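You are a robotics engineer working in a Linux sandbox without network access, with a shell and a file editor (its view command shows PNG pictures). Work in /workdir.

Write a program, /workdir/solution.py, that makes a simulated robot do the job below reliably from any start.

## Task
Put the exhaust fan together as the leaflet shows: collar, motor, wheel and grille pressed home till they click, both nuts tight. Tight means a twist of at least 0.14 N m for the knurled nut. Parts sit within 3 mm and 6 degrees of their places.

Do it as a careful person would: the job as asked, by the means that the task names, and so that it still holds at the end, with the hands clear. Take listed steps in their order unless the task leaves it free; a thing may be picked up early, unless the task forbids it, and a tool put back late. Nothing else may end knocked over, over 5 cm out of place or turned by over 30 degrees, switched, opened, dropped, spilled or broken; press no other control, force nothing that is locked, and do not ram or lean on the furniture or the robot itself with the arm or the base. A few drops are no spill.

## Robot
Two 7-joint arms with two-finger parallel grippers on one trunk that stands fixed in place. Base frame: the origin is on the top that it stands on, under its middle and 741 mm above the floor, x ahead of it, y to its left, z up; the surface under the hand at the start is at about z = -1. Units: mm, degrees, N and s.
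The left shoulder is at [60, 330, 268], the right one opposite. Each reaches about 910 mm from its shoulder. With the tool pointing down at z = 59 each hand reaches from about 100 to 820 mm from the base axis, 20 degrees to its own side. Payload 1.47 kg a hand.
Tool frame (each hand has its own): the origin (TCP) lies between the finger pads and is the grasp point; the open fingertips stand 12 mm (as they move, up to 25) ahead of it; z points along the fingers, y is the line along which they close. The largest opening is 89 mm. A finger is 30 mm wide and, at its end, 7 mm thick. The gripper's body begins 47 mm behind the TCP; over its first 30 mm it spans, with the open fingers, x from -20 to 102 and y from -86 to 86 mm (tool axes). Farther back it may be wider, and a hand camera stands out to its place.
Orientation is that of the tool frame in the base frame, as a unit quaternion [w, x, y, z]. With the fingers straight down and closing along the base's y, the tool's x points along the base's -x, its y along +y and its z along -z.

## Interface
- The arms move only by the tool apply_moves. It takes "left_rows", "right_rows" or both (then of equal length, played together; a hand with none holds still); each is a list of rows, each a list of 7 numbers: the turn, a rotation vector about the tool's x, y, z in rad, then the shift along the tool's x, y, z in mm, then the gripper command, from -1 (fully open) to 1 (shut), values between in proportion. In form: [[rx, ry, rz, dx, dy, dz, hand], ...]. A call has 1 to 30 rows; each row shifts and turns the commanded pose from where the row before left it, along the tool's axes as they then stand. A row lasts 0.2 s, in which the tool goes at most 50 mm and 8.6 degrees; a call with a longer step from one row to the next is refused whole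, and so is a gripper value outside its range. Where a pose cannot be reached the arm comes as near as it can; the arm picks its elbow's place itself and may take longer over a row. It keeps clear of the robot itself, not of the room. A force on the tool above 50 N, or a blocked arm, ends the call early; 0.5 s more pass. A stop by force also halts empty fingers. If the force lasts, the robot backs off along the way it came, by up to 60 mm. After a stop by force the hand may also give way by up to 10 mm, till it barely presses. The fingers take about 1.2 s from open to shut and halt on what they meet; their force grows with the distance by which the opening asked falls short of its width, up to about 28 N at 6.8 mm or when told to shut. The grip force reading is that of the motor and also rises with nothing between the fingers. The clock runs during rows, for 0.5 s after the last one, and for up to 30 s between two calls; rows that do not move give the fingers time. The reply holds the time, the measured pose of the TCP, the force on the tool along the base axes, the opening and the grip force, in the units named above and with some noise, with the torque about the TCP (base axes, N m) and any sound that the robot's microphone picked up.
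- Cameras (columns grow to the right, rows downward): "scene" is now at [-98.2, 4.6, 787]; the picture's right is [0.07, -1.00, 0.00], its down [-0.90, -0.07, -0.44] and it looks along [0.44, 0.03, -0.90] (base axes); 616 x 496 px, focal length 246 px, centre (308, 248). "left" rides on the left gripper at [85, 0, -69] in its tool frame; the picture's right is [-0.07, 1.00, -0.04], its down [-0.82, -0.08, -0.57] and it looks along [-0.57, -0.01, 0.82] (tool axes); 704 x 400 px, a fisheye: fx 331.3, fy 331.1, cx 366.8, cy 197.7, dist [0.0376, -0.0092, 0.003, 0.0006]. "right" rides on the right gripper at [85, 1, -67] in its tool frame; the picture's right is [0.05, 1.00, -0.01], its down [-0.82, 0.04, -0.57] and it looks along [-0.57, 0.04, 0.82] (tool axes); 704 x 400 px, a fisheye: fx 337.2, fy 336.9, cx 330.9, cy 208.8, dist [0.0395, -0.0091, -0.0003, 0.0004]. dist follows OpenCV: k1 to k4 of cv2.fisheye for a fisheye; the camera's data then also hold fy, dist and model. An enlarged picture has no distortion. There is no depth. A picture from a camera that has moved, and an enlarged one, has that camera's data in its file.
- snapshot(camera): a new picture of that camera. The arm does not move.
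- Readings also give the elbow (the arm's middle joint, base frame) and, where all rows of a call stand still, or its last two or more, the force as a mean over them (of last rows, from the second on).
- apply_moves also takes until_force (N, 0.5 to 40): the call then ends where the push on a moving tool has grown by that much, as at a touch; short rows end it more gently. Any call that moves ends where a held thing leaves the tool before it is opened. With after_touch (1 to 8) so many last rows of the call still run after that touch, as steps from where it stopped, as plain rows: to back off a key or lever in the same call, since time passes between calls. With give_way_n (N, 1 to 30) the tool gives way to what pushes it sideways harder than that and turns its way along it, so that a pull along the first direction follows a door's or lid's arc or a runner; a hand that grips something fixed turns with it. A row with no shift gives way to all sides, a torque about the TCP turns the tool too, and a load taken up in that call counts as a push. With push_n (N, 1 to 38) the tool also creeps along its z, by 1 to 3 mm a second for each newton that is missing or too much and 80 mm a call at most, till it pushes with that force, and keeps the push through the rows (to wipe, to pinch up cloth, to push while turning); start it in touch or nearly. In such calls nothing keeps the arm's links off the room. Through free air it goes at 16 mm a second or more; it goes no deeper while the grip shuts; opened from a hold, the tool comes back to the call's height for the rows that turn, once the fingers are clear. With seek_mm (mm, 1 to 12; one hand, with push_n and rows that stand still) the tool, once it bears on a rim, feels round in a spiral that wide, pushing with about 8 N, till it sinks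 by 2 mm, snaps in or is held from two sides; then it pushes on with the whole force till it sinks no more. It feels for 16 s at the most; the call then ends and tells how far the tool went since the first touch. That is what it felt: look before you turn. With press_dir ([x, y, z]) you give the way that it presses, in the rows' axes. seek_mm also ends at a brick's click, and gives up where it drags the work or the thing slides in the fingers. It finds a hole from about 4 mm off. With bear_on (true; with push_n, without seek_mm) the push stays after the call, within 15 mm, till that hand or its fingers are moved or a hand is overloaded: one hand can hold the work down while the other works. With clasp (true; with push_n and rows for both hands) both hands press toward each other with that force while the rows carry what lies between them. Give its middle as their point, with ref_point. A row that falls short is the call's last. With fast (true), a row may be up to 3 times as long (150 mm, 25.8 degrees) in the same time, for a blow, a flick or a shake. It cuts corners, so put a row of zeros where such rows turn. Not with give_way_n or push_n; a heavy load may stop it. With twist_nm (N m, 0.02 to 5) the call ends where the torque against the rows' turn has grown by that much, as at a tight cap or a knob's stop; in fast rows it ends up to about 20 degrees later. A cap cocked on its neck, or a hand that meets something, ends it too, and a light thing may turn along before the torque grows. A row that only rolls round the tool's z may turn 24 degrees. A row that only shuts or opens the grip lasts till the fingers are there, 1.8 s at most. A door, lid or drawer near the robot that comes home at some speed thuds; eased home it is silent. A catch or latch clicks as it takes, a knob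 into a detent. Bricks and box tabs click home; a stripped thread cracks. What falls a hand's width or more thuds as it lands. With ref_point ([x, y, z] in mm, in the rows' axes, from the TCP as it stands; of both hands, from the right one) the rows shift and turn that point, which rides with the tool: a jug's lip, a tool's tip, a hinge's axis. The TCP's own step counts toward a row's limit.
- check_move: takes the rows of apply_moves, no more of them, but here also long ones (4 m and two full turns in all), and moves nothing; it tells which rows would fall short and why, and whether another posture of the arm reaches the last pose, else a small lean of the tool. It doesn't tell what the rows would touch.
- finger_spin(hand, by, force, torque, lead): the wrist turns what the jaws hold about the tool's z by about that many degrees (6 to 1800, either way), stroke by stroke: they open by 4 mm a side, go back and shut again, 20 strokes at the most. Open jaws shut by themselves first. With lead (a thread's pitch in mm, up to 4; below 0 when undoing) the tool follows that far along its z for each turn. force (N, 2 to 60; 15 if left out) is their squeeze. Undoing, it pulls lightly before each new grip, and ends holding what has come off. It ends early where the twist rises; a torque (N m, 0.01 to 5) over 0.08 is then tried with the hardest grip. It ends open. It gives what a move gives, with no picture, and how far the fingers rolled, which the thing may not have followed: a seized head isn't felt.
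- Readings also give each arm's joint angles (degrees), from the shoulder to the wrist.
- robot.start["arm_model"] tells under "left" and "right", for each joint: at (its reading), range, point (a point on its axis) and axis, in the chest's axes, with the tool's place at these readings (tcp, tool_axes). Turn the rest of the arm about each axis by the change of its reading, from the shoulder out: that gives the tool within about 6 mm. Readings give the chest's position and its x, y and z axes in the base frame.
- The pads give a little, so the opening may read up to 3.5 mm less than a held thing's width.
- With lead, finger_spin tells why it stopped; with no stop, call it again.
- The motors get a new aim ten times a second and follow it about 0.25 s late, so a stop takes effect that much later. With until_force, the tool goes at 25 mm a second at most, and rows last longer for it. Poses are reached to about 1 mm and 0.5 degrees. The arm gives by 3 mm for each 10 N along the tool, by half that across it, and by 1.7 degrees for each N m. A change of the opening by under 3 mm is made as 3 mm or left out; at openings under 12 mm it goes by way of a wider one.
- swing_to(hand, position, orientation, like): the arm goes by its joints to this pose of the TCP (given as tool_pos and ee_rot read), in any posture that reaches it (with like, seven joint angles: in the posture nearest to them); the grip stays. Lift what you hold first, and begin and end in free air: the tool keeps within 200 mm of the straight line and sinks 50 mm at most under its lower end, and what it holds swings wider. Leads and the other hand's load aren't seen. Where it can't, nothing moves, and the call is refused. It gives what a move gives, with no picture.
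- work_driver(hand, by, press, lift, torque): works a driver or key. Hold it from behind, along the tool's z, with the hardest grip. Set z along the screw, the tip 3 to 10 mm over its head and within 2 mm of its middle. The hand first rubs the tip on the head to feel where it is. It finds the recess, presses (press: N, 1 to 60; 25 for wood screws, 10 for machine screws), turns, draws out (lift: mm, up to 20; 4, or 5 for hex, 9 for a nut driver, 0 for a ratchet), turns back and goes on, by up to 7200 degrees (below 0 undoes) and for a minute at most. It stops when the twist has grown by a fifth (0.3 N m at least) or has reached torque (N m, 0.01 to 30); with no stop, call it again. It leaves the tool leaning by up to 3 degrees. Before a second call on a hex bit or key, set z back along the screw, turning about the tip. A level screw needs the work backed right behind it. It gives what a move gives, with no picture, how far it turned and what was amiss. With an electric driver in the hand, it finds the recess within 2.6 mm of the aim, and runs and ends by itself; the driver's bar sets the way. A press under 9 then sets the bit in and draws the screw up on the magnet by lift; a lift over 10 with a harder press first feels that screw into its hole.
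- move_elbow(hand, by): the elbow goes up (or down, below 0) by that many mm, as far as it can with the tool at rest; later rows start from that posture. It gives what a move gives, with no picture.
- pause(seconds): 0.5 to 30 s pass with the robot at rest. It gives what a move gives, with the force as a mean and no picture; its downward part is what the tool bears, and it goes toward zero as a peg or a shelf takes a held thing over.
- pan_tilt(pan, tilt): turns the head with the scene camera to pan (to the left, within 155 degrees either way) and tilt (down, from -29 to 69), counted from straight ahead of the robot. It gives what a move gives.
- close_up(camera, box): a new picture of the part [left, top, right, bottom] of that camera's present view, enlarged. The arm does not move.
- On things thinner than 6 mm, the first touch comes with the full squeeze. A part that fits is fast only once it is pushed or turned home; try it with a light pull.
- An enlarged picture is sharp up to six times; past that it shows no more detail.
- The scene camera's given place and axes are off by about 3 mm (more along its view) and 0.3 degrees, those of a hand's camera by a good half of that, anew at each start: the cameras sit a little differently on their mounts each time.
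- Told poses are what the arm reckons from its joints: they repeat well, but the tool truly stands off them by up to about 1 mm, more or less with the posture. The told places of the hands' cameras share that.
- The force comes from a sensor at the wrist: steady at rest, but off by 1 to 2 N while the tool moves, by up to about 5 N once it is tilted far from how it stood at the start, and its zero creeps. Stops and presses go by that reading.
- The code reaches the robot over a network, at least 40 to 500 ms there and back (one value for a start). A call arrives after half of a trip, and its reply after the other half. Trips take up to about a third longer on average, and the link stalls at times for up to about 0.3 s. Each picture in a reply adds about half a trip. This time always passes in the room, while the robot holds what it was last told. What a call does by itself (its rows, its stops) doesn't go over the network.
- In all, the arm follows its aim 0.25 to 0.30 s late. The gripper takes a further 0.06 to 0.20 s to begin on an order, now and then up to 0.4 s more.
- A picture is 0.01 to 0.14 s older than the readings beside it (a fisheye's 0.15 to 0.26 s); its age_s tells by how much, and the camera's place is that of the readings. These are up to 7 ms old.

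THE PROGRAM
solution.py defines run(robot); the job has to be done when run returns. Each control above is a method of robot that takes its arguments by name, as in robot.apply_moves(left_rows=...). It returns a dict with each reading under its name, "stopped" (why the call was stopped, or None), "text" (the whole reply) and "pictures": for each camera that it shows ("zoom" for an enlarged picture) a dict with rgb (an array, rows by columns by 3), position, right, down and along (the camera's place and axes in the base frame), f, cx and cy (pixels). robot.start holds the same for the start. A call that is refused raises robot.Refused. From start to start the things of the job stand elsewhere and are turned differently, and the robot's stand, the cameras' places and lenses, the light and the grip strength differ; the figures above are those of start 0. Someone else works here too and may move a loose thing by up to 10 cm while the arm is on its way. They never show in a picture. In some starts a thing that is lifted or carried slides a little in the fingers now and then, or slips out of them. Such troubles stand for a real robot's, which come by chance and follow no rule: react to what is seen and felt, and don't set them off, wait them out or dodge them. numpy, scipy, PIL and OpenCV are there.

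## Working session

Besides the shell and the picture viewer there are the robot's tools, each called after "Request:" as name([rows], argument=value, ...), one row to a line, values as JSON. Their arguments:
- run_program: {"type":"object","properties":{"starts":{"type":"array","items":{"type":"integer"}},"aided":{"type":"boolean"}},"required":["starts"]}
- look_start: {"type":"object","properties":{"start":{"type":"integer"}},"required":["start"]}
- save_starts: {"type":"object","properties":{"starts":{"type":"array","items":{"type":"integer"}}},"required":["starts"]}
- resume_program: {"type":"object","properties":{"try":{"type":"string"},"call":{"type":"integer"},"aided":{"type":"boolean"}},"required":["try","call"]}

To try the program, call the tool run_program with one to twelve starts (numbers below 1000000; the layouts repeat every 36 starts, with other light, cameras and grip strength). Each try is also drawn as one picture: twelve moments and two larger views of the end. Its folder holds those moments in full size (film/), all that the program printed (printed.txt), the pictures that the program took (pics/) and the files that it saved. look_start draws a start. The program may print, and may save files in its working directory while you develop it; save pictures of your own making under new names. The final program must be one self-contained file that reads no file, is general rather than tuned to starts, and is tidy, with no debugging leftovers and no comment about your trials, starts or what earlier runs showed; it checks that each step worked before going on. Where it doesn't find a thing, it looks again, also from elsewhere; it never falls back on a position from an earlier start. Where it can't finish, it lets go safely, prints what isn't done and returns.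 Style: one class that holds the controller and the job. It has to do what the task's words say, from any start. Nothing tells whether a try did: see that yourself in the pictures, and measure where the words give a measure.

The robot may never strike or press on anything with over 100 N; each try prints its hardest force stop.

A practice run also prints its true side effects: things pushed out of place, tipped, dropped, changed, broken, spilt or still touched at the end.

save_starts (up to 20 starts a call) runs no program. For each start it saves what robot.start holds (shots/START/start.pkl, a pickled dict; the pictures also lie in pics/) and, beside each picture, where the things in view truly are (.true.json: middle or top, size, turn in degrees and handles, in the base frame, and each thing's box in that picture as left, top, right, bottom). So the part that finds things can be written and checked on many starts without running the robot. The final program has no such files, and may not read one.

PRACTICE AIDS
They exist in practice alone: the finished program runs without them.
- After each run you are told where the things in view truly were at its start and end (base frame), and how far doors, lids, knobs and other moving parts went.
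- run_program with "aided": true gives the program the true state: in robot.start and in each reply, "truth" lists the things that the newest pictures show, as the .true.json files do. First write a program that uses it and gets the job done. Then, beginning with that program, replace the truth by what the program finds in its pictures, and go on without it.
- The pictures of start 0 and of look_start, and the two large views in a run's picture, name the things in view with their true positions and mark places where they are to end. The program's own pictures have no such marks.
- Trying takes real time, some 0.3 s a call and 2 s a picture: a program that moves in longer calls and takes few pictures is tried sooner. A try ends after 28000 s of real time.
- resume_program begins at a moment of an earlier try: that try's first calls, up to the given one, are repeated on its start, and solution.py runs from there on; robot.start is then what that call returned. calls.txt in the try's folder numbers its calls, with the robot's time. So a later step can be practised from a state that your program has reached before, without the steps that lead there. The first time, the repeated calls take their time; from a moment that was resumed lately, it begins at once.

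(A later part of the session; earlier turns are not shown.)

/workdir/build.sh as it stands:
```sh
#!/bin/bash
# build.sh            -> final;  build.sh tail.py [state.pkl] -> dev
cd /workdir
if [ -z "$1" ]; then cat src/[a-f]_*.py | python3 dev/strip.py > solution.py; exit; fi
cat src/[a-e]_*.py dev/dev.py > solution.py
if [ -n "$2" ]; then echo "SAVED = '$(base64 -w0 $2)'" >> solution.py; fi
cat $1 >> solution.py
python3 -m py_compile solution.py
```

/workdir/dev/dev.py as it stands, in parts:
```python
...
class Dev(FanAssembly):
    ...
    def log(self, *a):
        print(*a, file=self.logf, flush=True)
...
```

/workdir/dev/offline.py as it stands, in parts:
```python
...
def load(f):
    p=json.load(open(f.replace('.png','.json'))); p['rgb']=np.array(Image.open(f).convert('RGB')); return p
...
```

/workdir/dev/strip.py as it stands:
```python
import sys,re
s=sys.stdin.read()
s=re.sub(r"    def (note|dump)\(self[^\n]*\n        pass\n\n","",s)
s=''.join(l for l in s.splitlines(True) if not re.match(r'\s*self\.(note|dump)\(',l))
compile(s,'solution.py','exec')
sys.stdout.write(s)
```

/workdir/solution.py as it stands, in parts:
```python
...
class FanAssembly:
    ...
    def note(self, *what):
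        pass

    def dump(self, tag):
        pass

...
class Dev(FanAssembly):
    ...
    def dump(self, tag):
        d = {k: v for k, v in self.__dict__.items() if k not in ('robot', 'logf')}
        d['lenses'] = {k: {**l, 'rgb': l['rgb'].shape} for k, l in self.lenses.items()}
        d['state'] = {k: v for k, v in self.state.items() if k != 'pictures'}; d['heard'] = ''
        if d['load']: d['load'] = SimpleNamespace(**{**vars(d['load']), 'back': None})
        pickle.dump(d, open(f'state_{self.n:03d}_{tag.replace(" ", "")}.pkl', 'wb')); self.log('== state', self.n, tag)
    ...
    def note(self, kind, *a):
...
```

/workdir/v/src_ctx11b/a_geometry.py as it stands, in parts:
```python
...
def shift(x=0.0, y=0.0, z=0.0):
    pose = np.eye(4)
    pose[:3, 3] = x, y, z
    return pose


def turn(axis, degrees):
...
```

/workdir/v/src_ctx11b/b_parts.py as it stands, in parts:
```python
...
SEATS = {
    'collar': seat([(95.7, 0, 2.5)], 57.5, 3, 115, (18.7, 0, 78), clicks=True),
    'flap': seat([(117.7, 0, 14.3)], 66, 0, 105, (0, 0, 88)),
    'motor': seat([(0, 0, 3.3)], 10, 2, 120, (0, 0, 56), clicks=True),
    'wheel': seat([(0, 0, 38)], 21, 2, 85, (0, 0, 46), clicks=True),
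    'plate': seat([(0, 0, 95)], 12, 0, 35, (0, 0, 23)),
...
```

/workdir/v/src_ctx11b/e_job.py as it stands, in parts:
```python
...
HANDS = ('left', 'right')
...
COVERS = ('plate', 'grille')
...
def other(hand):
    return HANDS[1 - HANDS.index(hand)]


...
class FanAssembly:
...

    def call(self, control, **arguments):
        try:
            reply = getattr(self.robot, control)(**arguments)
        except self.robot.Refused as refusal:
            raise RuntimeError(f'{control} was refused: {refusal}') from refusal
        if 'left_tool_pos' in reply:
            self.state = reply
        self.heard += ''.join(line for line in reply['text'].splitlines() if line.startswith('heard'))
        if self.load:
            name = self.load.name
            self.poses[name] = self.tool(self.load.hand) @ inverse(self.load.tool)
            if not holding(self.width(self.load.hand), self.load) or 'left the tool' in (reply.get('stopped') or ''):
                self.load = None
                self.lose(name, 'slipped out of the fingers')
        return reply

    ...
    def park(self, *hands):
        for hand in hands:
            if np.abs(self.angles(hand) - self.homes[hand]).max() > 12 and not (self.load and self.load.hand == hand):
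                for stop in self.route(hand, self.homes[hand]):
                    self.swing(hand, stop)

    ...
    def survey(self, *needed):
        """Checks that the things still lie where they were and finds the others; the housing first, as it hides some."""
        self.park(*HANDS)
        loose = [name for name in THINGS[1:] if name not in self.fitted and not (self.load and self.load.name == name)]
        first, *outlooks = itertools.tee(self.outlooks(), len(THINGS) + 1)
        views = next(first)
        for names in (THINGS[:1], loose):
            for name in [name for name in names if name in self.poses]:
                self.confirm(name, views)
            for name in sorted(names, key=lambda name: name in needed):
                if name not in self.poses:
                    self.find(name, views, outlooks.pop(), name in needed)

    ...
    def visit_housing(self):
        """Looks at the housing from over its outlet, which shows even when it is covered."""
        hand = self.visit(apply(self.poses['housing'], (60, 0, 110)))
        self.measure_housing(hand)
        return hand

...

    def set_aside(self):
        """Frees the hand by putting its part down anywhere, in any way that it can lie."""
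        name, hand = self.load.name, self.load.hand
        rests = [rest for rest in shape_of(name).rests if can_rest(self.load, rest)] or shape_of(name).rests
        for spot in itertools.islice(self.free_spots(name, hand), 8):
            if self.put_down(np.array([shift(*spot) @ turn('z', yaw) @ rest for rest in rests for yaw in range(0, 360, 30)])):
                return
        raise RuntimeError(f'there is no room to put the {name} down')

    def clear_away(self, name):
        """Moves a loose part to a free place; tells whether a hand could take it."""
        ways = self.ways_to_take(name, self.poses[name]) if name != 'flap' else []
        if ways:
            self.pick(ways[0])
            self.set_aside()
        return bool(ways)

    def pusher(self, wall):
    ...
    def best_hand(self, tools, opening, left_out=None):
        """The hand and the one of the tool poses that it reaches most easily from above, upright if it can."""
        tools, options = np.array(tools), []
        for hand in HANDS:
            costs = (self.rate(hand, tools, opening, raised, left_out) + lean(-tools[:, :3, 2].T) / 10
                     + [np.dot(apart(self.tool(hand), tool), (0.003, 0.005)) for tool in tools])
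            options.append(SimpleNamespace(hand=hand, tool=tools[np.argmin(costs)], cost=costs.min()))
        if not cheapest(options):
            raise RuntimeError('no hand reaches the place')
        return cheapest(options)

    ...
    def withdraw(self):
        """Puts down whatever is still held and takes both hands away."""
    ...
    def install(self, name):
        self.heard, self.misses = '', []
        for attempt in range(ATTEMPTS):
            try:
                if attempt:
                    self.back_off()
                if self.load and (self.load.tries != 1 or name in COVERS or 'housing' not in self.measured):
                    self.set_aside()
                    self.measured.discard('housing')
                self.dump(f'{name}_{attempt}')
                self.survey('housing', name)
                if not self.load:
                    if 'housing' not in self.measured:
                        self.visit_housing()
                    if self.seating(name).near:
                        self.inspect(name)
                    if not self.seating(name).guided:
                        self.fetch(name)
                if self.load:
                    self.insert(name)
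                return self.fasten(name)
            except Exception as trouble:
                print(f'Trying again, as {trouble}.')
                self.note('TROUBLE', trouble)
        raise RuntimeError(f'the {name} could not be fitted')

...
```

```bash
cd /workdir && ./lg 065_start216 3000 | grep -v "cpu\|search" | grep -B2 "TROUBLE.*stopped on" | cut -c1-200; ./lg 065_start215 3000 | grep -v "cpu\|search" | awk '/nut 1_0/,/nut 2_0/' | grep "left \[\|measure housing\|TROUBLE\|PLAN\|REL" | cut -c1-110 | head -22
./build.sh && python3 -m py_compile solution.py && python3 dev/lint.py; grep -n "note\b\|dump\|pickle\|open(\|truth\|imwrite\|\.save(" solution.py; echo "--- comments:"; grep -n "#" solution.py | grep -v "\-\-\-\-\|====" | cut -c1-150; echo "--- prints:"; grep -n "print(" solution.py | cut -c1-140; grep -n -i "trial\|earlier\|start [0-9]\|debug" solution.py; head -14 solution.py; tail -4 solution.py; cp solution.py v/solution_final3.py
```

```text
 RAISED in swing_to swing_to was refused: it found no way there; nothing moved 107.4 [118.1 120.1 173.2] None
46 109.1 apply r [126.7,122.2,173.3] F[-0.3,-0.7,0.0] w89.0/0.0 right hand out of reach, approached as far as the arm can: row 4 (row 4: the arm would meet the other arm; short by 3.0 mm and 5.0 degre
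 TROUBLE the right arm was stopped on its way
 PLAN nut 1 right 23 (12, np.int64(4)) 2.6 False
 measure housing 0.72/0.61 [532.77 -50.91 -6.75] d [-0.45 0.28 -0.31 -0.03 -0.06 0.11] o046_housing.jpg
 left [-0.44 -0.26 9.08 -0.41 -0.33 0.03]
 left [ 1.54 -1.12 10.54 0.26 -0.07 -0.12]
 left [-1.1 0.79 9.62 -0.25 0.02 0.4 ]
 left [-1.65 -0.45 9.92 -0.24 -0. 0.03]
 left [ 2.3 0.41 10.5 -0.28 0.03 0.04]
 left [ 1.27 -1.33 10.5 0.07 -0.52 0.14]
 left [-2.22 0.12 9.27 -0.11 -0.12 0.14]
 left [ 2.78 -1.02 10.49 -0. -0.11 0.14]
 left [ 1.27 1.47 10.44 -0.13 -0.32 0.14]
 left [ 2.26 -2.2 10.21 0.12 -0.25 -0.37]
 left [-0.12 2.2 10.56 -0.07 -0.34 0.04]
 left [-2.4 -0.42 9.25 0.07 -0.09 0.14]
 left [ 2.88 1.28 10.81 -0.01 -0.48 -0.37]
 TROUBLE the nut 1 did not go into its guide
 measure housing 0.77/0.59 [531.32 -52.59 -6.4 ] d [ 1.97 -1.03 0.35 -0.03 0.03 0.48] o061_housing.jpg
 left [-0.25 -0. 5.74 0.18 0.11 0.18]
 measure housing 0.81/0.70 [531.5 -52.61 -6.43] d [-0.02 0.18 -0.03 -0.03 0.05 -0.08] o063_housing.jpg
 measure housing 0.82/0.67 [531.23 -52.53 -6.45] d [-0.02 -0.28 -0.02 -0.03 0.02 0.01] o065_housing.jpg
 measure housing 0.80/0.78 [531.55 -52.26 -6.26] d [-0.34 0.26 0.18 -0.02 0.03 -0.08] o066_housing.jpg
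 REL nut 1 0.2 [ 0.01 0.27 0.17 -0.07 -0.02 0. ]
unused def __init__
2082 lines; >120: 40 >130: 2 max 133
--- comments:
314:# Turns after which a thing looks nearly the same.
813:# The outline of the open fingers, as a hand's camera sees it.
818:# Where a handle may lie on the pads, as (off their middle, behind their tips), the firmest first.
822:# Tool poses at which the lowest edge of the shut fingertips is at the origin.
--- prints:
2066:                print(f'Trying again, as {trouble}.')
2074:            print('The fan is assembled.')
2076:            print(f'Stopped, as {trouble}. Not done: {", ".join(name for name in SEATS if name not in self.fitted)}.')
538:    trials = np.r_[[step], random.uniform(-2, 2, (2000, 6)) * spread]
544:            moved = pixels + (trials @ motion.reshape(-1, 6).T).reshape(len(trials), -1, 2)
546:        best = trials[np.argsort(-merit)[:25]]
548:        trials = np.r_[best, np.clip(np.repeat(best, 40, 0) + jitter, -2.2 * spread, 2.2 * spread)]
1065:    """The spots from the cheapest on, leaving out those within the gap of an earlier one."""
"""Assembles the exhaust fan: collar, flap, motor, wheel, inlet plate, two nuts, grille.

Lengths are in mm, angles in degrees, poses are 4 x 4 matrices in the base frame.
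"""
import contextlib
import functools
import itertools
from types import SimpleNamespace

import cv2
import numpy as np
from scipy.spatial.transform import Rotation

UP = np.array([0.0, 0.0, 1.0])


def run(robot):
    FanAssembly(robot).run()grep: warning: stray \ before -
grep: warning: stray \ before -
grep: warning: stray \ before -
```

Request:
run_program(starts=[226,227,228,229,230,231,232,233,234,235,236,237])

```text
start 226: the program ran to its end; ended at 943 s after 405 calls; force stops 0; side effects: none; picture: runs/066_start226/film.png
truly, at the start (base frame, mm): fan housing middle [180.0, 55.0, 53.0], turned 91.0 degrees; damper flap middle [309.0, -299.0, 51.0], turned -119.0 degrees; inlet plate middle [489.0, -353.0, 11.0], turned 174.0 degrees; duct collar middle [94.0, -195.0, 33.0], turned 95.0 degrees; fan motor middle [420.0, 137.0, 27.0], turned -165.0 degrees; blower wheel middle [268.0, 304.0, 22.0], turned -81.0 degrees; knurled nut middle [319.0, -158.0, 8.0], turned 65.0 degrees; knurled nut middle [224.0, -178.0, 8.0], turned 58.0 degrees; fan grille middle [475.0, 306.0, 27.0], turned -2.0 degrees; slotted block middle [309.0, -300.0, 17.0], turned -119.0 degrees; leaflet middle [685.0, 2.0, 132.0], turned -96.0 degrees
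truly, at the end (base frame, mm): fan housing middle [179.0, 55.0, 53.0], turned 91.0 degrees; damper flap middle [177.0, 168.0, 58.0], turned -89.0 degrees; inlet plate middle [179.0, 51.0, 106.0], turned -89.0 degrees; duct collar middle [176.0, 180.0, 52.0], turned 92.0 degrees; fan motor middle [179.0, 50.0, 31.0], turned -119.0 degrees; blower wheel middle [179.0, 50.0, 60.0], turned -140.0 degrees; knurled nut middle [178.0, 129.0, 105.0], turned 92.0 degrees; knurled nut middle [181.0, -29.0, 105.0], turned 57.0 degrees; fan grille middle [179.0, 50.0, 117.0], turned 1.0 degrees
Trying again, as the plate was not between the fingers.
The fan is assembled.

start 227: the program ran to its end; ended at 1067 s after 477 calls; force stops 0; side effects: none; picture: runs/066_start227/film.png
truly, at the start (base frame, mm): fan housing middle [263.0, 16.0, 51.0], turned 119.0 degrees; damper flap middle [268.0, -437.0, 49.0], turned -108.0 degrees; inlet plate middle [365.0, -249.0, 9.0], turned 80.0 degrees; duct collar middle [145.0, -196.0, 31.0], turned 65.0 degrees; fan motor middle [125.0, 220.0, 25.0], turned 138.0 degrees; blower wheel middle [215.0, 426.0, 20.0], turned 26.0 degrees; knurled nut middle [173.0, -304.0, 6.0], turned -17.0 degrees; knurled nut middle [410.0, -90.0, 6.0], turned 28.0 degrees; fan grille middle [503.0, 367.0, 25.0], turned 47.0 degrees; leaflet middle [653.0, -40.0, 130.0], turned -87.0 degrees
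truly, at the end (base frame, mm): fan housing middle [262.0, 17.0, 51.0], turned 118.0 degrees; damper flap middle [209.0, 117.0, 56.0], turned -62.0 degrees; inlet plate middle [264.0, 14.0, 104.0], turned 118.0 degrees; duct collar middle [204.0, 128.0, 50.0], turned 118.0 degrees; fan motor middle [264.0, 13.0, 29.0], turned -133.0 degrees; blower wheel middle [264.0, 13.0, 58.0], turned -67.0 degrees; knurled nut middle [227.0, 83.0, 103.0], turned -101.0 degrees; knurled nut middle [301.0, -57.0, 103.0], turned -1.0 degrees; fan grille middle [264.0, 13.0, 115.0], turned 28.0 degrees
Trying again, as the flap is no longer where it was.
Trying again, as the wheel slipped out of the fingers.
The fan is assembled.

start 228: the program ran to its end; ended at 1085 s after 439 calls; force stops 0; side effects: none; picture: runs/066_start228/film.png
truly, at the start (base frame, mm): fan housing middle [498.0, -30.0, 49.0], turned -86.0 degrees; damper flap middle [144.0, 113.0, 47.0], turned 138.0 degrees; inlet plate middle [242.0, -110.0, 7.0], turned 8.0 degrees; duct collar middle [859.0, 16.0, 29.0], turned -123.0 degrees; fan motor middle [718.0, 49.0, 23.0], turned -158.0 degrees; blower wheel middle [305.0, 100.0, 18.0], turned 146.0 degrees; knurled nut middle [255.0, 203.0, 4.0], turned -36.0 degrees; knurled nut middle [432.0, 233.0, 4.0], turned 177.0 degrees; fan grille middle [848.0, -219.0, 23.0], turned -180.0 degrees; leaflet middle [469.0, -365.0, 128.0], turned 174.0 degrees; slotted block middle [143.0, 114.0, 13.0], turned 138.0 degrees
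truly, at the end (base frame, mm): fan housing middle [498.0, -30.0, 49.0], turned -86.0 degrees; damper flap middle [506.0, -143.0, 55.0], turned -86.0 degrees; inlet plate middle [497.0, -26.0, 102.0], turned -86.0 degrees; duct collar middle [506.0, -155.0, 49.0], turned -86.0 degrees; fan motor middle [498.0, -25.0, 28.0], turned 147.0 degrees; blower wheel middle [498.0, -25.0, 57.0], turned 120.0 degrees; knurled nut middle [493.0, 54.0, 101.0], turned -55.0 degrees; knurled nut middle [503.0, -104.0, 101.0], turned 122.0 degrees; fan grille middle [498.0, -25.0, 113.0], turned -176.0 degrees
Trying again, as the collar slipped out of the fingers.
Trying again, as the plate slipped out of the fingers.
The fan is assembled.

start 229: the program ran to its end; ended at 1033 s after 376 calls; force stops 0; side effects: none; picture: runs/066_start229/film.png
truly, at the start (base frame, mm): fan housing middle [326.0, -26.0, 45.0], turned 94.0 degrees; damper flap middle [165.0, -431.0, 44.0], turned -97.0 degrees; inlet plate middle [456.0, -315.0, 3.0], turned -176.0 degrees; duct collar middle [250.0, -314.0, 26.0], turned 8.0 degrees; fan motor middle [141.0, 155.0, 20.0], turned 132.0 degrees; blower wheel middle [218.0, 324.0, 15.0], turned 7.0 degrees; knurled nut middle [179.0, 17.0, 0.0], turned -40.0 degrees; knurled nut middle [137.0, -4.0, 0.0], turned 111.0 degrees; fan grille middle [458.0, 352.0, 20.0], turned -31.0 degrees; leaflet middle [678.0, -43.0, 124.0], turned -87.0 degrees
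truly, at the end (base frame, mm): fan housing middle [326.0, -26.0, 45.0], turned 94.0 degrees; damper flap middle [318.0, 87.0, 51.0], turned -85.0 degrees; inlet plate middle [326.0, -31.0, 98.0], turned -86.0 degrees; duct collar middle [317.0, 99.0, 45.0], turned 94.0 degrees; fan motor middle [326.0, -30.0, 24.0], turned 46.0 degrees; blower wheel middle [326.0, -30.0, 53.0], turned 10.0 degrees; knurled nut middle [321.0, 48.0, 97.0], turned -129.0 degrees; knurled nut middle [332.0, -109.0, 97.0], turned -178.0 degrees; fan grille middle [326.0, -30.0, 109.0], turned 4.0 degrees
The fan is assembled.

start 230: the program ran to its end; ended at 1012 s after 444 calls; force stops 0; side effects: none; picture: runs/066_start230/film.png
truly, at the start (base frame, mm): fan housing middle [406.0, -83.0, 44.0], turned 166.0 degrees; damper flap middle [217.0, -546.0, 43.0], turned -76.0 degrees; inlet plate middle [460.0, -547.0, 2.0], turned -162.0 degrees; duct collar middle [108.0, -456.0, 25.0], turned -15.0 degrees; fan motor middle [83.0, -226.0, 19.0], turned -124.0 degrees; blower wheel middle [214.0, 156.0, 14.0], turned -11.0 degrees; knurled nut middle [258.0, -182.0, -1.0], turned -55.0 degrees; knurled nut middle [208.0, -296.0, -1.0], turned 64.0 degrees; fan grille middle [527.0, 163.0, 19.0], turned -168.0 degrees; leaflet middle [666.0, -180.0, 123.0], turned -86.0 degrees; slotted block middle [217.0, -547.0, 9.0], turned -76.0 degrees
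truly, at the end (base frame, mm): fan housing middle [406.0, -83.0, 44.0], turned 166.0 degrees; damper flap middle [297.0, -55.0, 50.0], turned -14.0 degrees; inlet plate middle [411.0, -84.0, 97.0], turned -14.0 degrees; duct collar middle [284.0, -52.0, 44.0], turned 166.0 degrees; blower wheel middle [410.0, -84.0, 52.0], turned -42.0 degrees; fan grille middle [410.0, -84.0, 108.0], turned -104.0 degrees
Trying again, as the motor was not between the fingers.
Trying again, as the motor slipped out of the fingers.
Trying again, as the wheel slipped out of the fingers.
The fan is assembled.

start 231: the program ran to its end; ended at 936 s after 411 calls; force stops 0; side effects: none; picture: runs/066_start231/film.png
truly, at the start (base frame, mm): fan housing middle [307.0, 135.0, 51.0], turned 79.0 degrees; damper flap middle [268.0, -308.0, 50.0], turned -46.0 degrees; inlet plate middle [457.0, -225.0, 9.0], turned -78.0 degrees; duct collar middle [102.0, -179.0, 32.0], turned 146.0 degrees; fan motor middle [509.0, 199.0, 26.0], turned 109.0 degrees; blower wheel middle [198.0, 487.0, 21.0], turned -158.0 degrees; knurled nut middle [206.0, 357.0, 6.0], turned 85.0 degrees; knurled nut middle [376.0, -60.0, 6.0], turned -158.0 degrees; fan grille middle [401.0, 525.0, 26.0], turned 23.0 degrees; leaflet middle [658.0, 117.0, 130.0], turned -87.0 degrees
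truly, at the end (base frame, mm): fan housing middle [306.0, 137.0, 51.0], turned 79.0 degrees; damper flap middle [328.0, 248.0, 57.0], turned -101.0 degrees; inlet plate middle [306.0, 133.0, 104.0], turned -101.0 degrees; duct collar middle [331.0, 260.0, 51.0], turned 79.0 degrees; fan motor middle [306.0, 133.0, 30.0], turned 158.0 degrees; blower wheel middle [306.0, 133.0, 59.0], turned 116.0 degrees; knurled nut middle [290.0, 55.0, 103.0], turned -21.0 degrees; fan grille middle [306.0, 133.0, 115.0], turned -11.0 degrees
Trying again, as the plate was not between the fingers.
The fan is assembled.

start 232: the program ran to its end; ended at 1027 s after 405 calls; force stops 0; side effects: none; picture: runs/066_start232/film.png
truly, at the start (base frame, mm): fan housing middle [667.0, 53.0, 44.0], turned -96.0 degrees; damper flap middle [177.0, 158.0, 43.0], turned 126.0 degrees; inlet plate middle [178.0, -74.0, 2.0], turned -82.0 degrees; duct collar middle [316.0, 172.0, 25.0], turned 119.0 degrees; fan motor middle [686.0, -134.0, 19.0], turned 174.0 degrees; blower wheel middle [865.0, 276.0, 14.0], turned 158.0 degrees; knurled nut middle [366.0, 34.0, -1.0], turned -75.0 degrees; knurled nut middle [500.0, 86.0, -1.0], turned -55.0 degrees; fan grille middle [911.0, -136.0, 19.0], turned 175.0 degrees; leaflet middle [535.0, -331.0, 124.0], turned 178.0 degrees; slotted block middle [176.0, 159.0, 9.0], turned 126.0 degrees
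truly, at the end (base frame, mm): fan housing middle [665.0, 52.0, 44.0], turned -96.0 degrees; damper flap middle [654.0, -60.0, 50.0], turned -96.0 degrees; inlet plate middle [666.0, 55.0, 97.0], turned -96.0 degrees; duct collar middle [652.0, -73.0, 44.0], turned -96.0 degrees; fan motor middle [666.0, 56.0, 23.0], turned -71.0 degrees; blower wheel middle [666.0, 56.0, 52.0], turned 152.0 degrees; knurled nut middle [674.0, 135.0, 96.0], turned -50.0 degrees; knurled nut middle [658.0, -23.0, 96.0], turned 171.0 degrees; fan grille middle [666.0, 56.0, 108.0], turned 174.0 degrees
The fan is assembled.

start 233: the program ran to its end; ended at 913 s after 395 calls; force stops 0; side effects: none; picture: runs/066_start233/film.png
truly, at the start (base frame, mm): fan housing middle [398.0, 94.0, 52.0], turned 48.0 degrees; damper flap middle [187.0, -264.0, 50.0], turned -124.0 degrees; inlet plate middle [414.0, -234.0, 10.0], turned 117.0 degrees; duct collar middle [192.0, -139.0, 32.0], turned 85.0 degrees; fan motor middle [133.0, 165.0, 26.0], turned 60.0 degrees; blower wheel middle [276.0, 355.0, 21.0], turned 17.0 degrees; knurled nut middle [27.0, -86.0, 7.0], turned -179.0 degrees; knurled nut middle [116.0, -9.0, 7.0], turned -27.0 degrees; fan grille middle [454.0, 341.0, 26.0], turned -10.0 degrees; leaflet middle [659.0, 80.0, 131.0], turned -97.0 degrees; slotted block middle [186.0, -265.0, 16.0], turned -124.0 degrees
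truly, at the end (base frame, mm): fan housing middle [400.0, 94.0, 52.0], turned 48.0 degrees; damper flap middle [476.0, 179.0, 57.0], turned -132.0 degrees; inlet plate middle [398.0, 91.0, 105.0], turned 48.0 degrees; duct collar middle [483.0, 188.0, 51.0], turned 48.0 degrees; fan motor middle [397.0, 91.0, 30.0], turned -57.0 degrees; blower wheel middle [397.0, 91.0, 59.0], turned -26.0 degrees; knurled nut middle [450.0, 150.0, 104.0], turned -47.0 degrees; fan grille middle [397.0, 91.0, 116.0], turned -42.0 degrees
The fan is assembled.

start 234: the program ran to its end; ended at 1011 s after 437 calls; force stops 0; side effects: none; picture: runs/066_start234/film.png
truly, at the start (base frame, mm): fan housing middle [320.0, 0.0, 51.0], turned 96.0 degrees; damper flap middle [220.0, -391.0, 49.0], turned -135.0 degrees; inlet plate middle [515.0, -345.0, 9.0], turned 159.0 degrees; duct collar middle [188.0, -259.0, 31.0], turned 24.0 degrees; fan motor middle [134.0, 208.0, 25.0], turned -155.0 degrees; blower wheel middle [242.0, 213.0, 20.0], turned 177.0 degrees; knurled nut middle [469.0, -93.0, 6.0], turned 94.0 degrees; knurled nut middle [168.0, -68.0, 6.0], turned 26.0 degrees; fan grille middle [447.0, 250.0, 25.0], turned -97.0 degrees; leaflet middle [657.0, -27.0, 130.0], turned -93.0 degrees; slotted block middle [220.0, -392.0, 15.0], turned -135.0 degrees
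truly, at the end (base frame, mm): fan housing middle [318.0, 1.0, 51.0], turned 95.0 degrees; damper flap middle [309.0, 114.0, 56.0], turned -86.0 degrees; inlet plate middle [319.0, -2.0, 104.0], turned -85.0 degrees; duct collar middle [308.0, 126.0, 50.0], turned 94.0 degrees; fan motor middle [318.0, -3.0, 29.0], turned -88.0 degrees; blower wheel middle [318.0, -3.0, 58.0], turned 137.0 degrees; knurled nut middle [312.0, 76.0, 103.0], turned 86.0 degrees; knurled nut middle [325.0, -82.0, 103.0], turned 121.0 degrees; fan grille middle [318.0, -3.0, 114.0], turned -85.0 degrees
The fan is assembled.

start 235: the program ran to its end; ended at 1101 s after 493 calls; force stops 0; side effects: none; picture: runs/066_start235/film.png
truly, at the start (base frame, mm): fan housing middle [319.0, 228.0, 50.0], turned -94.0 degrees; damper flap middle [178.0, -185.0, 48.0], turned -92.0 degrees; inlet plate middle [427.0, -32.0, 8.0], turned 176.0 degrees; duct collar middle [198.0, 451.0, 30.0], turned 19.0 degrees; fan motor middle [63.0, 144.0, 24.0], turned 144.0 degrees; blower wheel middle [178.0, -28.0, 19.0], turned 22.0 degrees; knurled nut middle [180.0, 231.0, 5.0], turned 64.0 degrees; knurled nut middle [281.0, -149.0, 5.0], turned -7.0 degrees; fan grille middle [408.0, 505.0, 24.0], turned -94.0 degrees; leaflet middle [652.0, 245.0, 129.0], turned -87.0 degrees; slotted block middle [178.0, -186.0, 14.0], turned -92.0 degrees
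truly, at the end (base frame, mm): fan housing middle [314.0, 230.0, 50.0], turned -94.0 degrees; damper flap middle [306.0, 118.0, 55.0], turned 86.0 degrees; inlet plate middle [314.0, 236.0, 103.0], turned -94.0 degrees; duct collar middle [304.0, 105.0, 49.0], turned -94.0 degrees; blower wheel middle [314.0, 235.0, 57.0], turned 3.0 degrees; knurled nut middle [308.0, 156.0, 102.0], turned -86.0 degrees; fan grille middle [314.0, 235.0, 113.0], turned -94.0 degrees
Trying again, as the motor was not between the fingers.
Trying again, as the plate slipped out of the fingers.
The fan is assembled.

start 236: the program ran to its end; ended at 568 s after 362 calls; force stops 0; side effects: none; picture: runs/066_start236/film.png
truly, at the start (base frame, mm): fan housing middle [275.0, -65.0, 53.0], turned -82.0 degrees; damper flap middle [296.0, -486.0, 52.0], turned -48.0 degrees; inlet plate middle [516.0, -458.0, 11.0], turned -113.0 degrees; duct collar middle [239.0, -312.0, 34.0], turned 87.0 degrees; fan motor middle [467.0, 88.0, 28.0], turned -31.0 degrees; blower wheel middle [162.0, 184.0, 23.0], turned 25.0 degrees; knurled nut middle [260.0, -400.0, 8.0], turned -156.0 degrees; knurled nut middle [22.0, -230.0, 8.0], turned 64.0 degrees; fan grille middle [449.0, 274.0, 28.0], turned 176.0 degrees; slotted block middle [297.0, -487.0, 18.0], turned -48.0 degrees; leaflet middle [683.0, -74.0, 132.0], turned -89.0 degrees
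truly, at the end (base frame, mm): fan housing middle [264.0, -68.0, 53.0], turned -86.0 degrees; damper flap middle [272.0, -180.0, 59.0], turned 94.0 degrees; inlet plate middle [276.0, -56.0, 117.0], turned -81.0 degrees; duct collar middle [273.0, -193.0, 53.0], turned -86.0 degrees; fan motor middle [264.0, -64.0, 32.0], turned -86.0 degrees; blower wheel middle [264.0, -64.0, 61.0], turned 74.0 degrees; knurled nut middle [260.0, -400.0, 8.0], turned -156.0 degrees; knurled nut middle [22.0, -230.0, 8.0], turned 64.0 degrees; fan grille middle [449.0, 274.0, 28.0], turned 176.0 degrees
Trying again, as the collar is no longer where it was.
Trying again, as the plate slipped out of the fingers.
Trying again, as the plate slipped out of the fingers.
Trying again, as the plate slipped out of the fingers.
Trying again, as the plate did not go into its guide.
Trying again, as there is no room to put the plate down.
Trying again, as there is no room to put the plate down.
Trying again, as there is no room to put the plate down.
Trying again, as there is no room to put the plate down.
Trying again, as there is no room to put the plate down.
Trying again, as there is no room to put the plate down.
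Stopped, as the plate could not be fitted. Not done: plate, nut 1, nut 2, grille.

start 237: the program ran to its end; ended at 1044 s after 410 calls; force stops 0; side effects: none; picture: runs/066_start237/film.png
truly, at the start (base frame, mm): fan housing middle [522.0, 142.0, 45.0], turned 104.0 degrees; damper flap middle [137.0, 181.0, 44.0], turned 165.0 degrees; inlet plate middle [265.0, -62.0, 3.0], turned -173.0 degrees; duct collar middle [557.0, -33.0, 26.0], turned 123.0 degrees; fan motor middle [635.0, 262.0, 20.0], turned -65.0 degrees; blower wheel middle [813.0, 266.0, 15.0], turned 57.0 degrees; knurled nut middle [487.0, 288.0, 0.0], turned -67.0 degrees; knurled nut middle [255.0, 172.0, 0.0], turned 61.0 degrees; fan grille middle [799.0, 25.0, 20.0], turned -171.0 degrees; leaflet middle [566.0, -244.0, 124.0], turned -173.0 degrees; slotted block middle [136.0, 181.0, 10.0], turned 165.0 degrees
truly, at the end (base frame, mm): fan housing middle [521.0, 142.0, 45.0], turned 104.0 degrees; damper flap middle [495.0, 251.0, 51.0], turned -76.0 degrees; inlet plate middle [523.0, 138.0, 98.0], turned -76.0 degrees; duct collar middle [491.0, 264.0, 45.0], turned 104.0 degrees; fan motor middle [522.0, 138.0, 24.0], turned -7.0 degrees; blower wheel middle [522.0, 138.0, 53.0], turned 11.0 degrees; knurled nut middle [504.0, 214.0, 97.0], turned 63.0 degrees; knurled nut middle [541.0, 61.0, 97.0], turned -14.0 degrees; fan grille middle [522.0, 138.0, 109.0], turned -166.0 degrees
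The fan is assembled.
```

View /workdir/runs/066_start236/film.png

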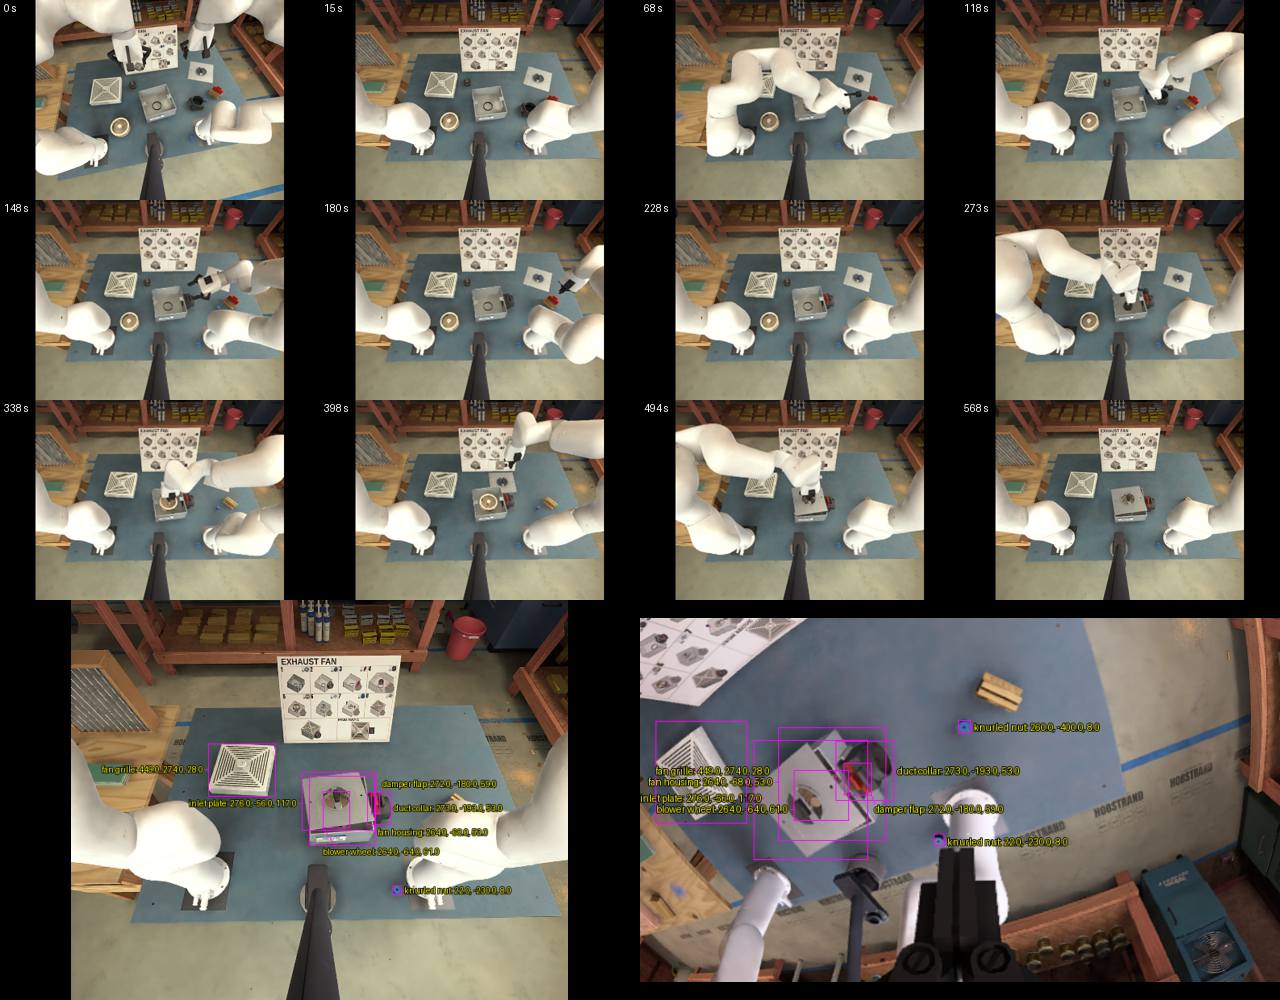

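```bash
cd /workdir; sed -n '/^def can_rest/,/^def [a-z_]*(/p;/^def slides_off/,/^def [a-z_]*(/p' src/d_arm.py | head -40; sed -n '/    def rate(/,/    def ways_out/p' src/e_job.py; grep -n "^COVERS\|^PROBES" src/*.py; ls runs/066_start236/pics | grep zoom.png | tail -42 | tr '\n' ' '
```

```text
def can_rest(hold, rest):
    """Whether a part that is held so can be set down in that way of lying."""
    tool = rest @ hold.tool
    return lean(-tool[:3, 2]) < STEEPEST and abs(tool[2, 1]) < 0.2 and lowest_tips(tool[None], hold.width)[0] > -5


def slides_off(hold, direction):
def slides_off(hold, direction):
    """Whether the open hand can leave the part in a direction that is given in the part's frame."""
    points = apply(hold.tool, hand_balls(hold.opening)[0]) + np.arange(9, 80, 9)[:, None, None] * direction
    return clearance([(shape_of(hold.name).hull, np.eye(4))], points, enough=1.0).min() > 0.5


def lowest_tips(tools, width):
    def rate(self, hand, tools, opening, back, left_out=None):
        """A cost for bringing the tool to each pose from back(pose); infinite where it cannot be done."""
        arm, gaps = self.arms[hand], self.gauge(hand, self.homes[other(hand)], opening, left_out)
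        tools = np.array(tools).reshape(-1, 4, 4)
        good = (lean(-tools[:, :3, 2].T) < STEEPEST) & (norm(drawn_back(tools, 247)[:, :3, 3] - arm.shoulder) < 730)
        postures, worst, least = elbow_up(arm, tools), np.zeros(len(tools)), np.full(len(tools), np.inf)
        for share in (0, 1, 0.25, 0.55):
            if good.any():
                postures[good], good[good] = solve(arm, (tools + share * (back(tools) - tools))[good], postures[good])
            if good.any():
                worst, least[good] = np.maximum(worst, strain(arm, postures)), np.minimum(least[good], gaps(postures[good]))
                good &= least > 1.4
        doubt = sum(np.exp(-(norm(tools[:, :3, 3] - missed[:3, 3]) / 70) ** 2)
                    * (1.5 + 3 * np.exp(-((tools[:, :3, :3] - missed[:3, :3]) ** 2).sum((1, 2))))
                    for by, missed in self.misses if by == hand)
        costs = worst + doubt + 3 * np.maximum(0, 1 - least / 30) ** 2 + (lean(-tools[:, :3, 2].T) / 45) ** 2
        return np.where(good & (doubt < 7), costs, np.inf)

    def ways_out(self, hand, posture, detours):
src/e_job.py:7:COVERS = ('plate', 'grille')
src/e_job.py:10:PROBES = sorted(itertools.product((0, 1.3, -1.3, 2.6, -2.6), repeat=2), key=norm)[:13]
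239_zoom.png 240_zoom.png 241_zoom.png 242_zoom.png 243_zoom.png 247_zoom.png 254_zoom.png 255_zoom.png 256_zoom.png 257_zoom.png 258_zoom.png 259_zoom.png 263_zoom.png 271_zoom.png 272_zoom.png 273_zoom.png 274_zoom.png 275_zoom.png 276_zoom.png 281_zoom.png 289_zoom.png 290_zoom.png 291_zoom.png 292_zoom.png 293_zoom.png 294_zoom.png 299_zoom.png 307_zoom.png 309_zoom.png 312_zoom.png 318_zoom.png 324_zoom.png 331_zoom.png 337_zoom.png 343_zoom.png 350_zoom.png 356_zoom.png 362_zoom.png 369_zoom.png 375_zoom.png 381_zoom.png 387_zoom.png 
```

```bash
cd /workdir && python3 - <<'E'
from dev.ed import *
sub(J,'''    def set_aside(self):
        """Frees the hand by putting its part down anywhere, in any way that it can lie."""
''','''    def set_aside(self, or_keep=None):
        """Puts the held part down anywhere, in any way that it can lie; without room, the part named may stay in hand."""
''')
sub(J,"""        raise RuntimeError(f'there is no room to put the {name} down')
""","""        if name != or_keep:
            raise RuntimeError(f'there is no room to put the {name} down')
""")
sub(J,'''        """The hand and the one of the tool poses that it reaches most easily from above, upright if it can."""
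        tools, options = np.array(tools), []
        for hand in HANDS:
''','''        """A free hand and the one of the tool poses that it reaches most easily from above, upright if it can."""
        tools, options = np.array(tools), []
        for hand in [other(self.load.hand)] if self.load else HANDS:
''')
sub(J,"""                    self.set_aside()
                    self.measured.discard('housing')
""","""                    self.set_aside(or_keep=name)
                    self.measured.discard('housing')
""")
sub(J,"""                if not self.load:
                    if 'housing' not in self.measured:
                        self.visit_housing()
""","""                if 'housing' not in self.measured or attempt and name in COVERS:
                    self.visit_housing()
                if not self.load:
""")
E
cat > dev/x10.py <<'E'
ATTEMPTS = 5
class T(Dev):
    spoiled = ()
    def free_spots(self, name, hand):
        return iter(()) if name in COVERS and self.load else super().free_spots(name, hand)
    def insert(self, name):
        if name in COVERS and name not in self.spoiled:
            self.spoiled += (name,); self.poses['housing'] = self.poses['housing'] @ shift(5, 5) @ turn('z', 2)
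        return super().insert(name)
def run(robot):
    j=T(robot)
    try:
        for name in SEATS:
            if name not in j.fitted: j.install(name)
        print('fitted', list(j.fitted)); j.withdraw()
    except Exception: j.log(traceback.format_exc()); print('EXC')
E
ls runs/065_start225/state*plate_0*; ./build.sh dev/x10.py runs/065_start225/state*plate_0.pkl && echo ok
```

```text
runs/065_start225/state_208_plate_0.pkl
ok
```

Request:
resume_program(try="065_start225", call=208)

```text
start 225: the program ran to its end; ended at 657 s after 162 calls; force stops 0; side effects: xf inlet is still touched; picture: runs/067_start225/film.png
truly, at the start (base frame, mm): fan housing middle [373.0, -155.0, 53.0], turned 97.0 degrees; damper flap middle [193.0, -461.0, 51.0], turned -100.0 degrees; inlet plate middle [445.0, -374.0, 11.0], turned -76.0 degrees; duct collar middle [256.0, 228.0, 33.0], turned 21.0 degrees; fan motor middle [178.0, 86.0, 27.0], turned -125.0 degrees; blower wheel middle [170.0, -191.0, 22.0], turned 58.0 degrees; knurled nut middle [257.0, -372.0, 8.0], turned -161.0 degrees; knurled nut middle [111.0, 43.0, 8.0], turned -85.0 degrees; fan grille middle [534.0, 211.0, 27.0], turned 80.0 degrees; leaflet middle [643.0, -141.0, 132.0], turned -87.0 degrees; slotted block middle [192.0, -462.0, 17.0], turned -100.0 degrees
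truly, at the end (base frame, mm): fan housing middle [373.0, -155.0, 53.0], turned 97.0 degrees; damper flap middle [360.0, -42.0, 59.0], turned -84.0 degrees; inlet plate middle [368.0, -158.0, 194.0], turned -81.0 degrees; duct collar middle [359.0, -31.0, 52.0], turned 97.0 degrees; fan motor middle [374.0, -159.0, 31.0], turned -105.0 degrees; blower wheel middle [374.0, -159.0, 61.0], turned -10.0 degrees; knurled nut middle [257.0, -372.0, 8.0], turned -161.0 degrees; knurled nut middle [111.0, 43.0, 8.0], turned -85.0 degrees; fan grille middle [534.0, 211.0, 27.0], turned 80.0 degrees; leaflet middle [643.0, -141.0, 132.0], turned -87.0 degrees; slotted block middle [192.0, -461.0, 17.0], turned -100.0 degrees
Trying again, as the plate did not go into its guide.
Trying again, as the left arm was stopped on its way.
Trying again, as the left arm was stopped on its way.
Trying again, as the left arm was stopped on its way.
Trying again, as the left arm was stopped on its way.
EXC
```

```bash
cd /workdir && ./lg 067_start225 3000 | grep -v "cpu\|search" | grep "PLAN\|swing l" | head -4 | cut -c1-150; ./lg 067_start225 3000 | grep -v "cpu\|search" | awk '/plate_1/,/plate_3/' | cut -c1-260 | head -16; sed -n '/    def ways_out/,/    def view(/p' src/e_job.py
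```

```text
 PLAN plate right 13.4 (6, np.int64(0)) 0.5 False
== state 311 plate_1
 RAISED in swing_to swing_to was refused: it found no way there; nothing moved 594.6 [512.9 194. 415.3] None
 RAISED in swing_to swing_to was refused: it found no way there; nothing moved 596.7 [480.1 35.9 329.7] None
 RAISED in swing_to swing_to was refused: it found no way there; nothing moved 599.2 [436.1 -37.1 285.5] None
321 601.4 apply l [398.4,-78.5,253.9] F[4.8,11.1,4.7] w0.0/22.6 left hand out of reach, approached as far as the arm can: row 4 (row 4: the arm would meet the other arm; short by 6.0 mm and 0.0 degrees)
 TROUBLE the left arm was stopped on its way
== state 321 plate_2
 RAISED in swing_to swing_to was refused: it found no way there; nothing moved 614.5 [441.8 10.2 289.9] None
 RAISED in swing_to swing_to was refused: it found no way there; nothing moved 616.2 [414. -47.8 266.8] None
 TROUBLE the left arm was stopped on its way
== state 332 plate_3
    def ways_out(self, hand, posture, detours):
        """Postures over which the arm may leave this one: with the tool raised, drawn toward home or tucked in."""
        arm, home = self.arms[hand], self.homes[hand]
        tool = forward(arm, posture[None])[0][0]
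        aside = [np.zeros(2)] + [(40 if angle % 60 else 130) * turn('z', angle)[:2, 0] for angle in range(0, 360, 30)]
        aside += [spot[:2] - tool[:2, 3] for spot in detours]
        lifted, reached = solve(arm, [shift(*xy, z) @ tool for z in (50, 140) for xy in aside], posture)
        but_turns = np.array([0, 1, 0, 1, 1, 1, 0])
        pulls = (home - posture) * but_turns, (home - posture) * [1, 1, 1, 1, 1, 1, 0], (TUCKED - posture) * but_turns
        return [*lifted[reached], *(posture + share * pull for share in (0.25, 0.5, 1) for pull in pulls)]

    def safe_ground(self, postures):
        """How far the load keeps from the mat's edges, from the housing's opening and from a great height."""
        middle = apply(inverse(self.load.tool), [shape_of(self.load.name).middle])
        spots = carried(forward(self.arms[self.load.hand], postures)[0], middle)[:, 0]
        off = np.abs(apply(inverse(self.poses['housing']), spots)[:, :2]).max(1) - (50 if 'plate' in self.fitted else 95)
        return np.c_[self.inside_mat(spots) / 3, off, self.table + 300 - spots[:, 2]]

    def route(self, hand, goal):
        """The postures of a short way to the goal that keeps clear of everything, and a load over safe ground if it can."""
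        start, load, corners = self.angles(hand), {}, []
        if self.load and self.load.hand == hand:
            load = {'left_out': self.load.name, 'load': apply(inverse(self.load.tool), shape_of(self.load.name).skin)}
            if 'housing' in self.poses:
                corners = [apply(self.poses['housing'], (160 * a, 160 * b, 0)) for a in SIDES for b in SIDES]
        gaps = self.gauge(hand, self.angles(other(hand)), self.width(hand), **load)
        ends, trail = np.array([start, goal]), [start, *self.trails[hand][:-6:-1]]
        at_ends = gaps(ends)
        at_ends = np.minimum(at_ends, 0.6 * at_ends) - 2

        def free(a, b):
            path = np.linspace(a, b, int(length(a, b) / 20) + 2)
            if detours and (self.safe_ground(path) < np.minimum(self.safe_ground(ends).min(0) - 10, 30)).any():
                return False
            wanted = np.minimum(berth, (at_ends + berth / 300 * length(path[:, None], ends)).min(1))
            return all((gaps(path[some]) > wanted[some]).all() for some in (slice(0, None, 5), slice(None)))

        def joined(heads, tails):
            ways = [(np.array(head + tail[::-1]), len(head)) for head in heads for tail in tails]
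            ways.sort(key=lambda entry: length(entry[0][:-1], entry[0][1:]).sum())
            return next((list(way) for way, seam in ways[:400] if free(way[seam - 1], way[seam])), None)

        def sidestep():
            heads, tails = ([[end]] + [[end, step] for step in self.ways_out(hand, end, detours) if free(end, step)] for end in ends)
            heads += itertools.takewhile(lambda way: free(*way[-2:]), (trail[:count] for count in range(2, len(trail) + 1)))
            return joined(heads, tails)

        for berth, detours in [(25, corners)] * bool(corners) + [(30, []), (14, []), (5, [])]:
            if way := joined([[start]], [[goal]]) or sidestep() or berth < 20 and wander(start, goal, self.homes[hand], free):
                return [stop for a, b in zip(way, way[1:]) for stop in np.linspace(
                    a, b, int(max(abs((b - a)[[0, 2]].sum()) / 70, np.abs(b - a).max() / 120)) + 2)[1:]]
        raise RuntimeError(f'there is no free way for the {hand} arm')

    def park(self, *hands):
        for hand in hands:
            if np.abs(self.angles(hand) - self.homes[hand]).max() > 12 and not (self.load and self.load.hand == hand):
                for stop in self.route(hand, self.homes[hand]):
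                    self.swing(hand, stop)

    def travel(self, hand, pose, then, opening=None):
        """Takes the tool to the pose, in a posture from which it can go on to the pose then, and sets its opening."""
        opening = self.openings[hand] if opening is None else opening
        self.park(other(hand))
        self.misses.append((hand, then))
        goal, reached = solve(self.arms[hand], [pose], solve(self.arms[hand], [then])[0])
        if not reached[0]:
            raise RuntimeError(f'the {hand} arm does not reach')
        if opening < self.openings[hand] and self.gauge(hand, self.homes[other(hand)], opening)(self.angles(hand)[None]) > 35:
            self.grip(hand, opening)
        stops = self.route(hand, goal[0])
        for stop in stops[:-1]:
            self.swing(hand, stop)
        self.swing(hand, goal[0], pose)
        if opening != self.openings[hand]:
            self.grip(hand, opening)
        self.misses.pop()

    # ------------------------------------------------------------ looking

    def view(self, camera, picture):
```

```bash
cd /workdir && python3 - <<'E'
from dev.ed import *
sub(J,""" > 12 and not (self.load and self.load.hand == hand):
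""",""" > 12:
""")
sub(J,"""    def call(self, control, **arguments):
""","""    def free_hands(self):
        return [other(self.load.hand)] if self.load else HANDS

    def call(self, control, **arguments):
""")
sub(J,"for hand in [other(self.load.hand)] if self.load else HANDS:","for hand in self.free_hands():")
sub(J,"        self.park(*HANDS)\n","        self.park(*self.free_hands())\n")
sub(J,"""        for hand in HANDS:
            with contextlib.suppress(Exception):
                self.park(hand)""","""        for hand in self.free_hands():
            with contextlib.suppress(Exception):
                self.park(hand)""")
E
grep -n "self.park(\|best_hand(" src/e_job.py | cut -c1-110; ./build.sh dev/x10.py runs/065_start225/state*plate_0.pkl && echo ok
```

```text
297:        self.park(other(hand))
364:        best = self.best_hand([shift(*point) @ turn('z', yaw) @ turn('y', 180 + tilt) @ shift(0.4 * distan
521:        self.park(*self.free_hands())
786:        return self.best_hand([wall @ spot @ turn('y', tilt) @ turn('z', yaw) @ turn('y', 180 + pitch) @ s
809:        best = self.best_hand(np.concatenate([shift(*top + 6 * UP) @ TOUCHES[::3] for top in tops]), 0)
925:    def best_hand(self, tools, opening, left_out=None):
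939:            return self.best_hand(self.poses['housing'] @ np.array(tools), opening, left_out)
1030:                self.park(hand)
ok
```

Request:
resume_program(try="065_start225", call=208)

```text
start 225: the program ran to its end; ended at 1302 s after 345 calls; force stops 0; side effects: none; picture: runs/068_start225/film.png
truly, at the start (base frame, mm): fan housing middle [373.0, -155.0, 53.0], turned 97.0 degrees; damper flap middle [193.0, -461.0, 51.0], turned -100.0 degrees; inlet plate middle [445.0, -374.0, 11.0], turned -76.0 degrees; duct collar middle [256.0, 228.0, 33.0], turned 21.0 degrees; fan motor middle [178.0, 86.0, 27.0], turned -125.0 degrees; blower wheel middle [170.0, -191.0, 22.0], turned 58.0 degrees; knurled nut middle [257.0, -372.0, 8.0], turned -161.0 degrees; knurled nut middle [111.0, 43.0, 8.0], turned -85.0 degrees; fan grille middle [534.0, 211.0, 27.0], turned 80.0 degrees; leaflet middle [643.0, -141.0, 132.0], turned -87.0 degrees; slotted block middle [192.0, -462.0, 17.0], turned -100.0 degrees
truly, at the end (base frame, mm): fan housing middle [373.0, -155.0, 53.0], turned 96.0 degrees; damper flap middle [360.0, -42.0, 59.0], turned -84.0 degrees; inlet plate middle [374.0, -159.0, 106.0], turned -83.0 degrees; duct collar middle [359.0, -30.0, 52.0], turned 96.0 degrees; blower wheel middle [373.0, -159.0, 61.0], turned -11.0 degrees; knurled nut middle [382.0, -238.0, 105.0], turned -165.0 degrees; knurled nut middle [364.0, -81.0, 105.0], turned -107.0 degrees; fan grille middle [373.0, -159.0, 117.0], turned 96.0 degrees
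Trying again, as the plate did not go into its guide.
Trying again, as the grille is not down in its place.
fitted ['collar', 'flap', 'motor', 'wheel', 'plate', 'nut 1', 'nut 2', 'grille']
```

```bash
cd /workdir && rm -rf v/src_ctx11c; cp -r src v/src_ctx11c; ./build.sh && python3 -m py_compile solution.py && python3 dev/lint.py; grep -c "note(\|dump(\|pickle\|open(\|truth" solution.py; cp solution.py v/solution_final4.py
```

```text
unused def __init__
2086 lines; >120: 41 >130: 2 max 133
0
```

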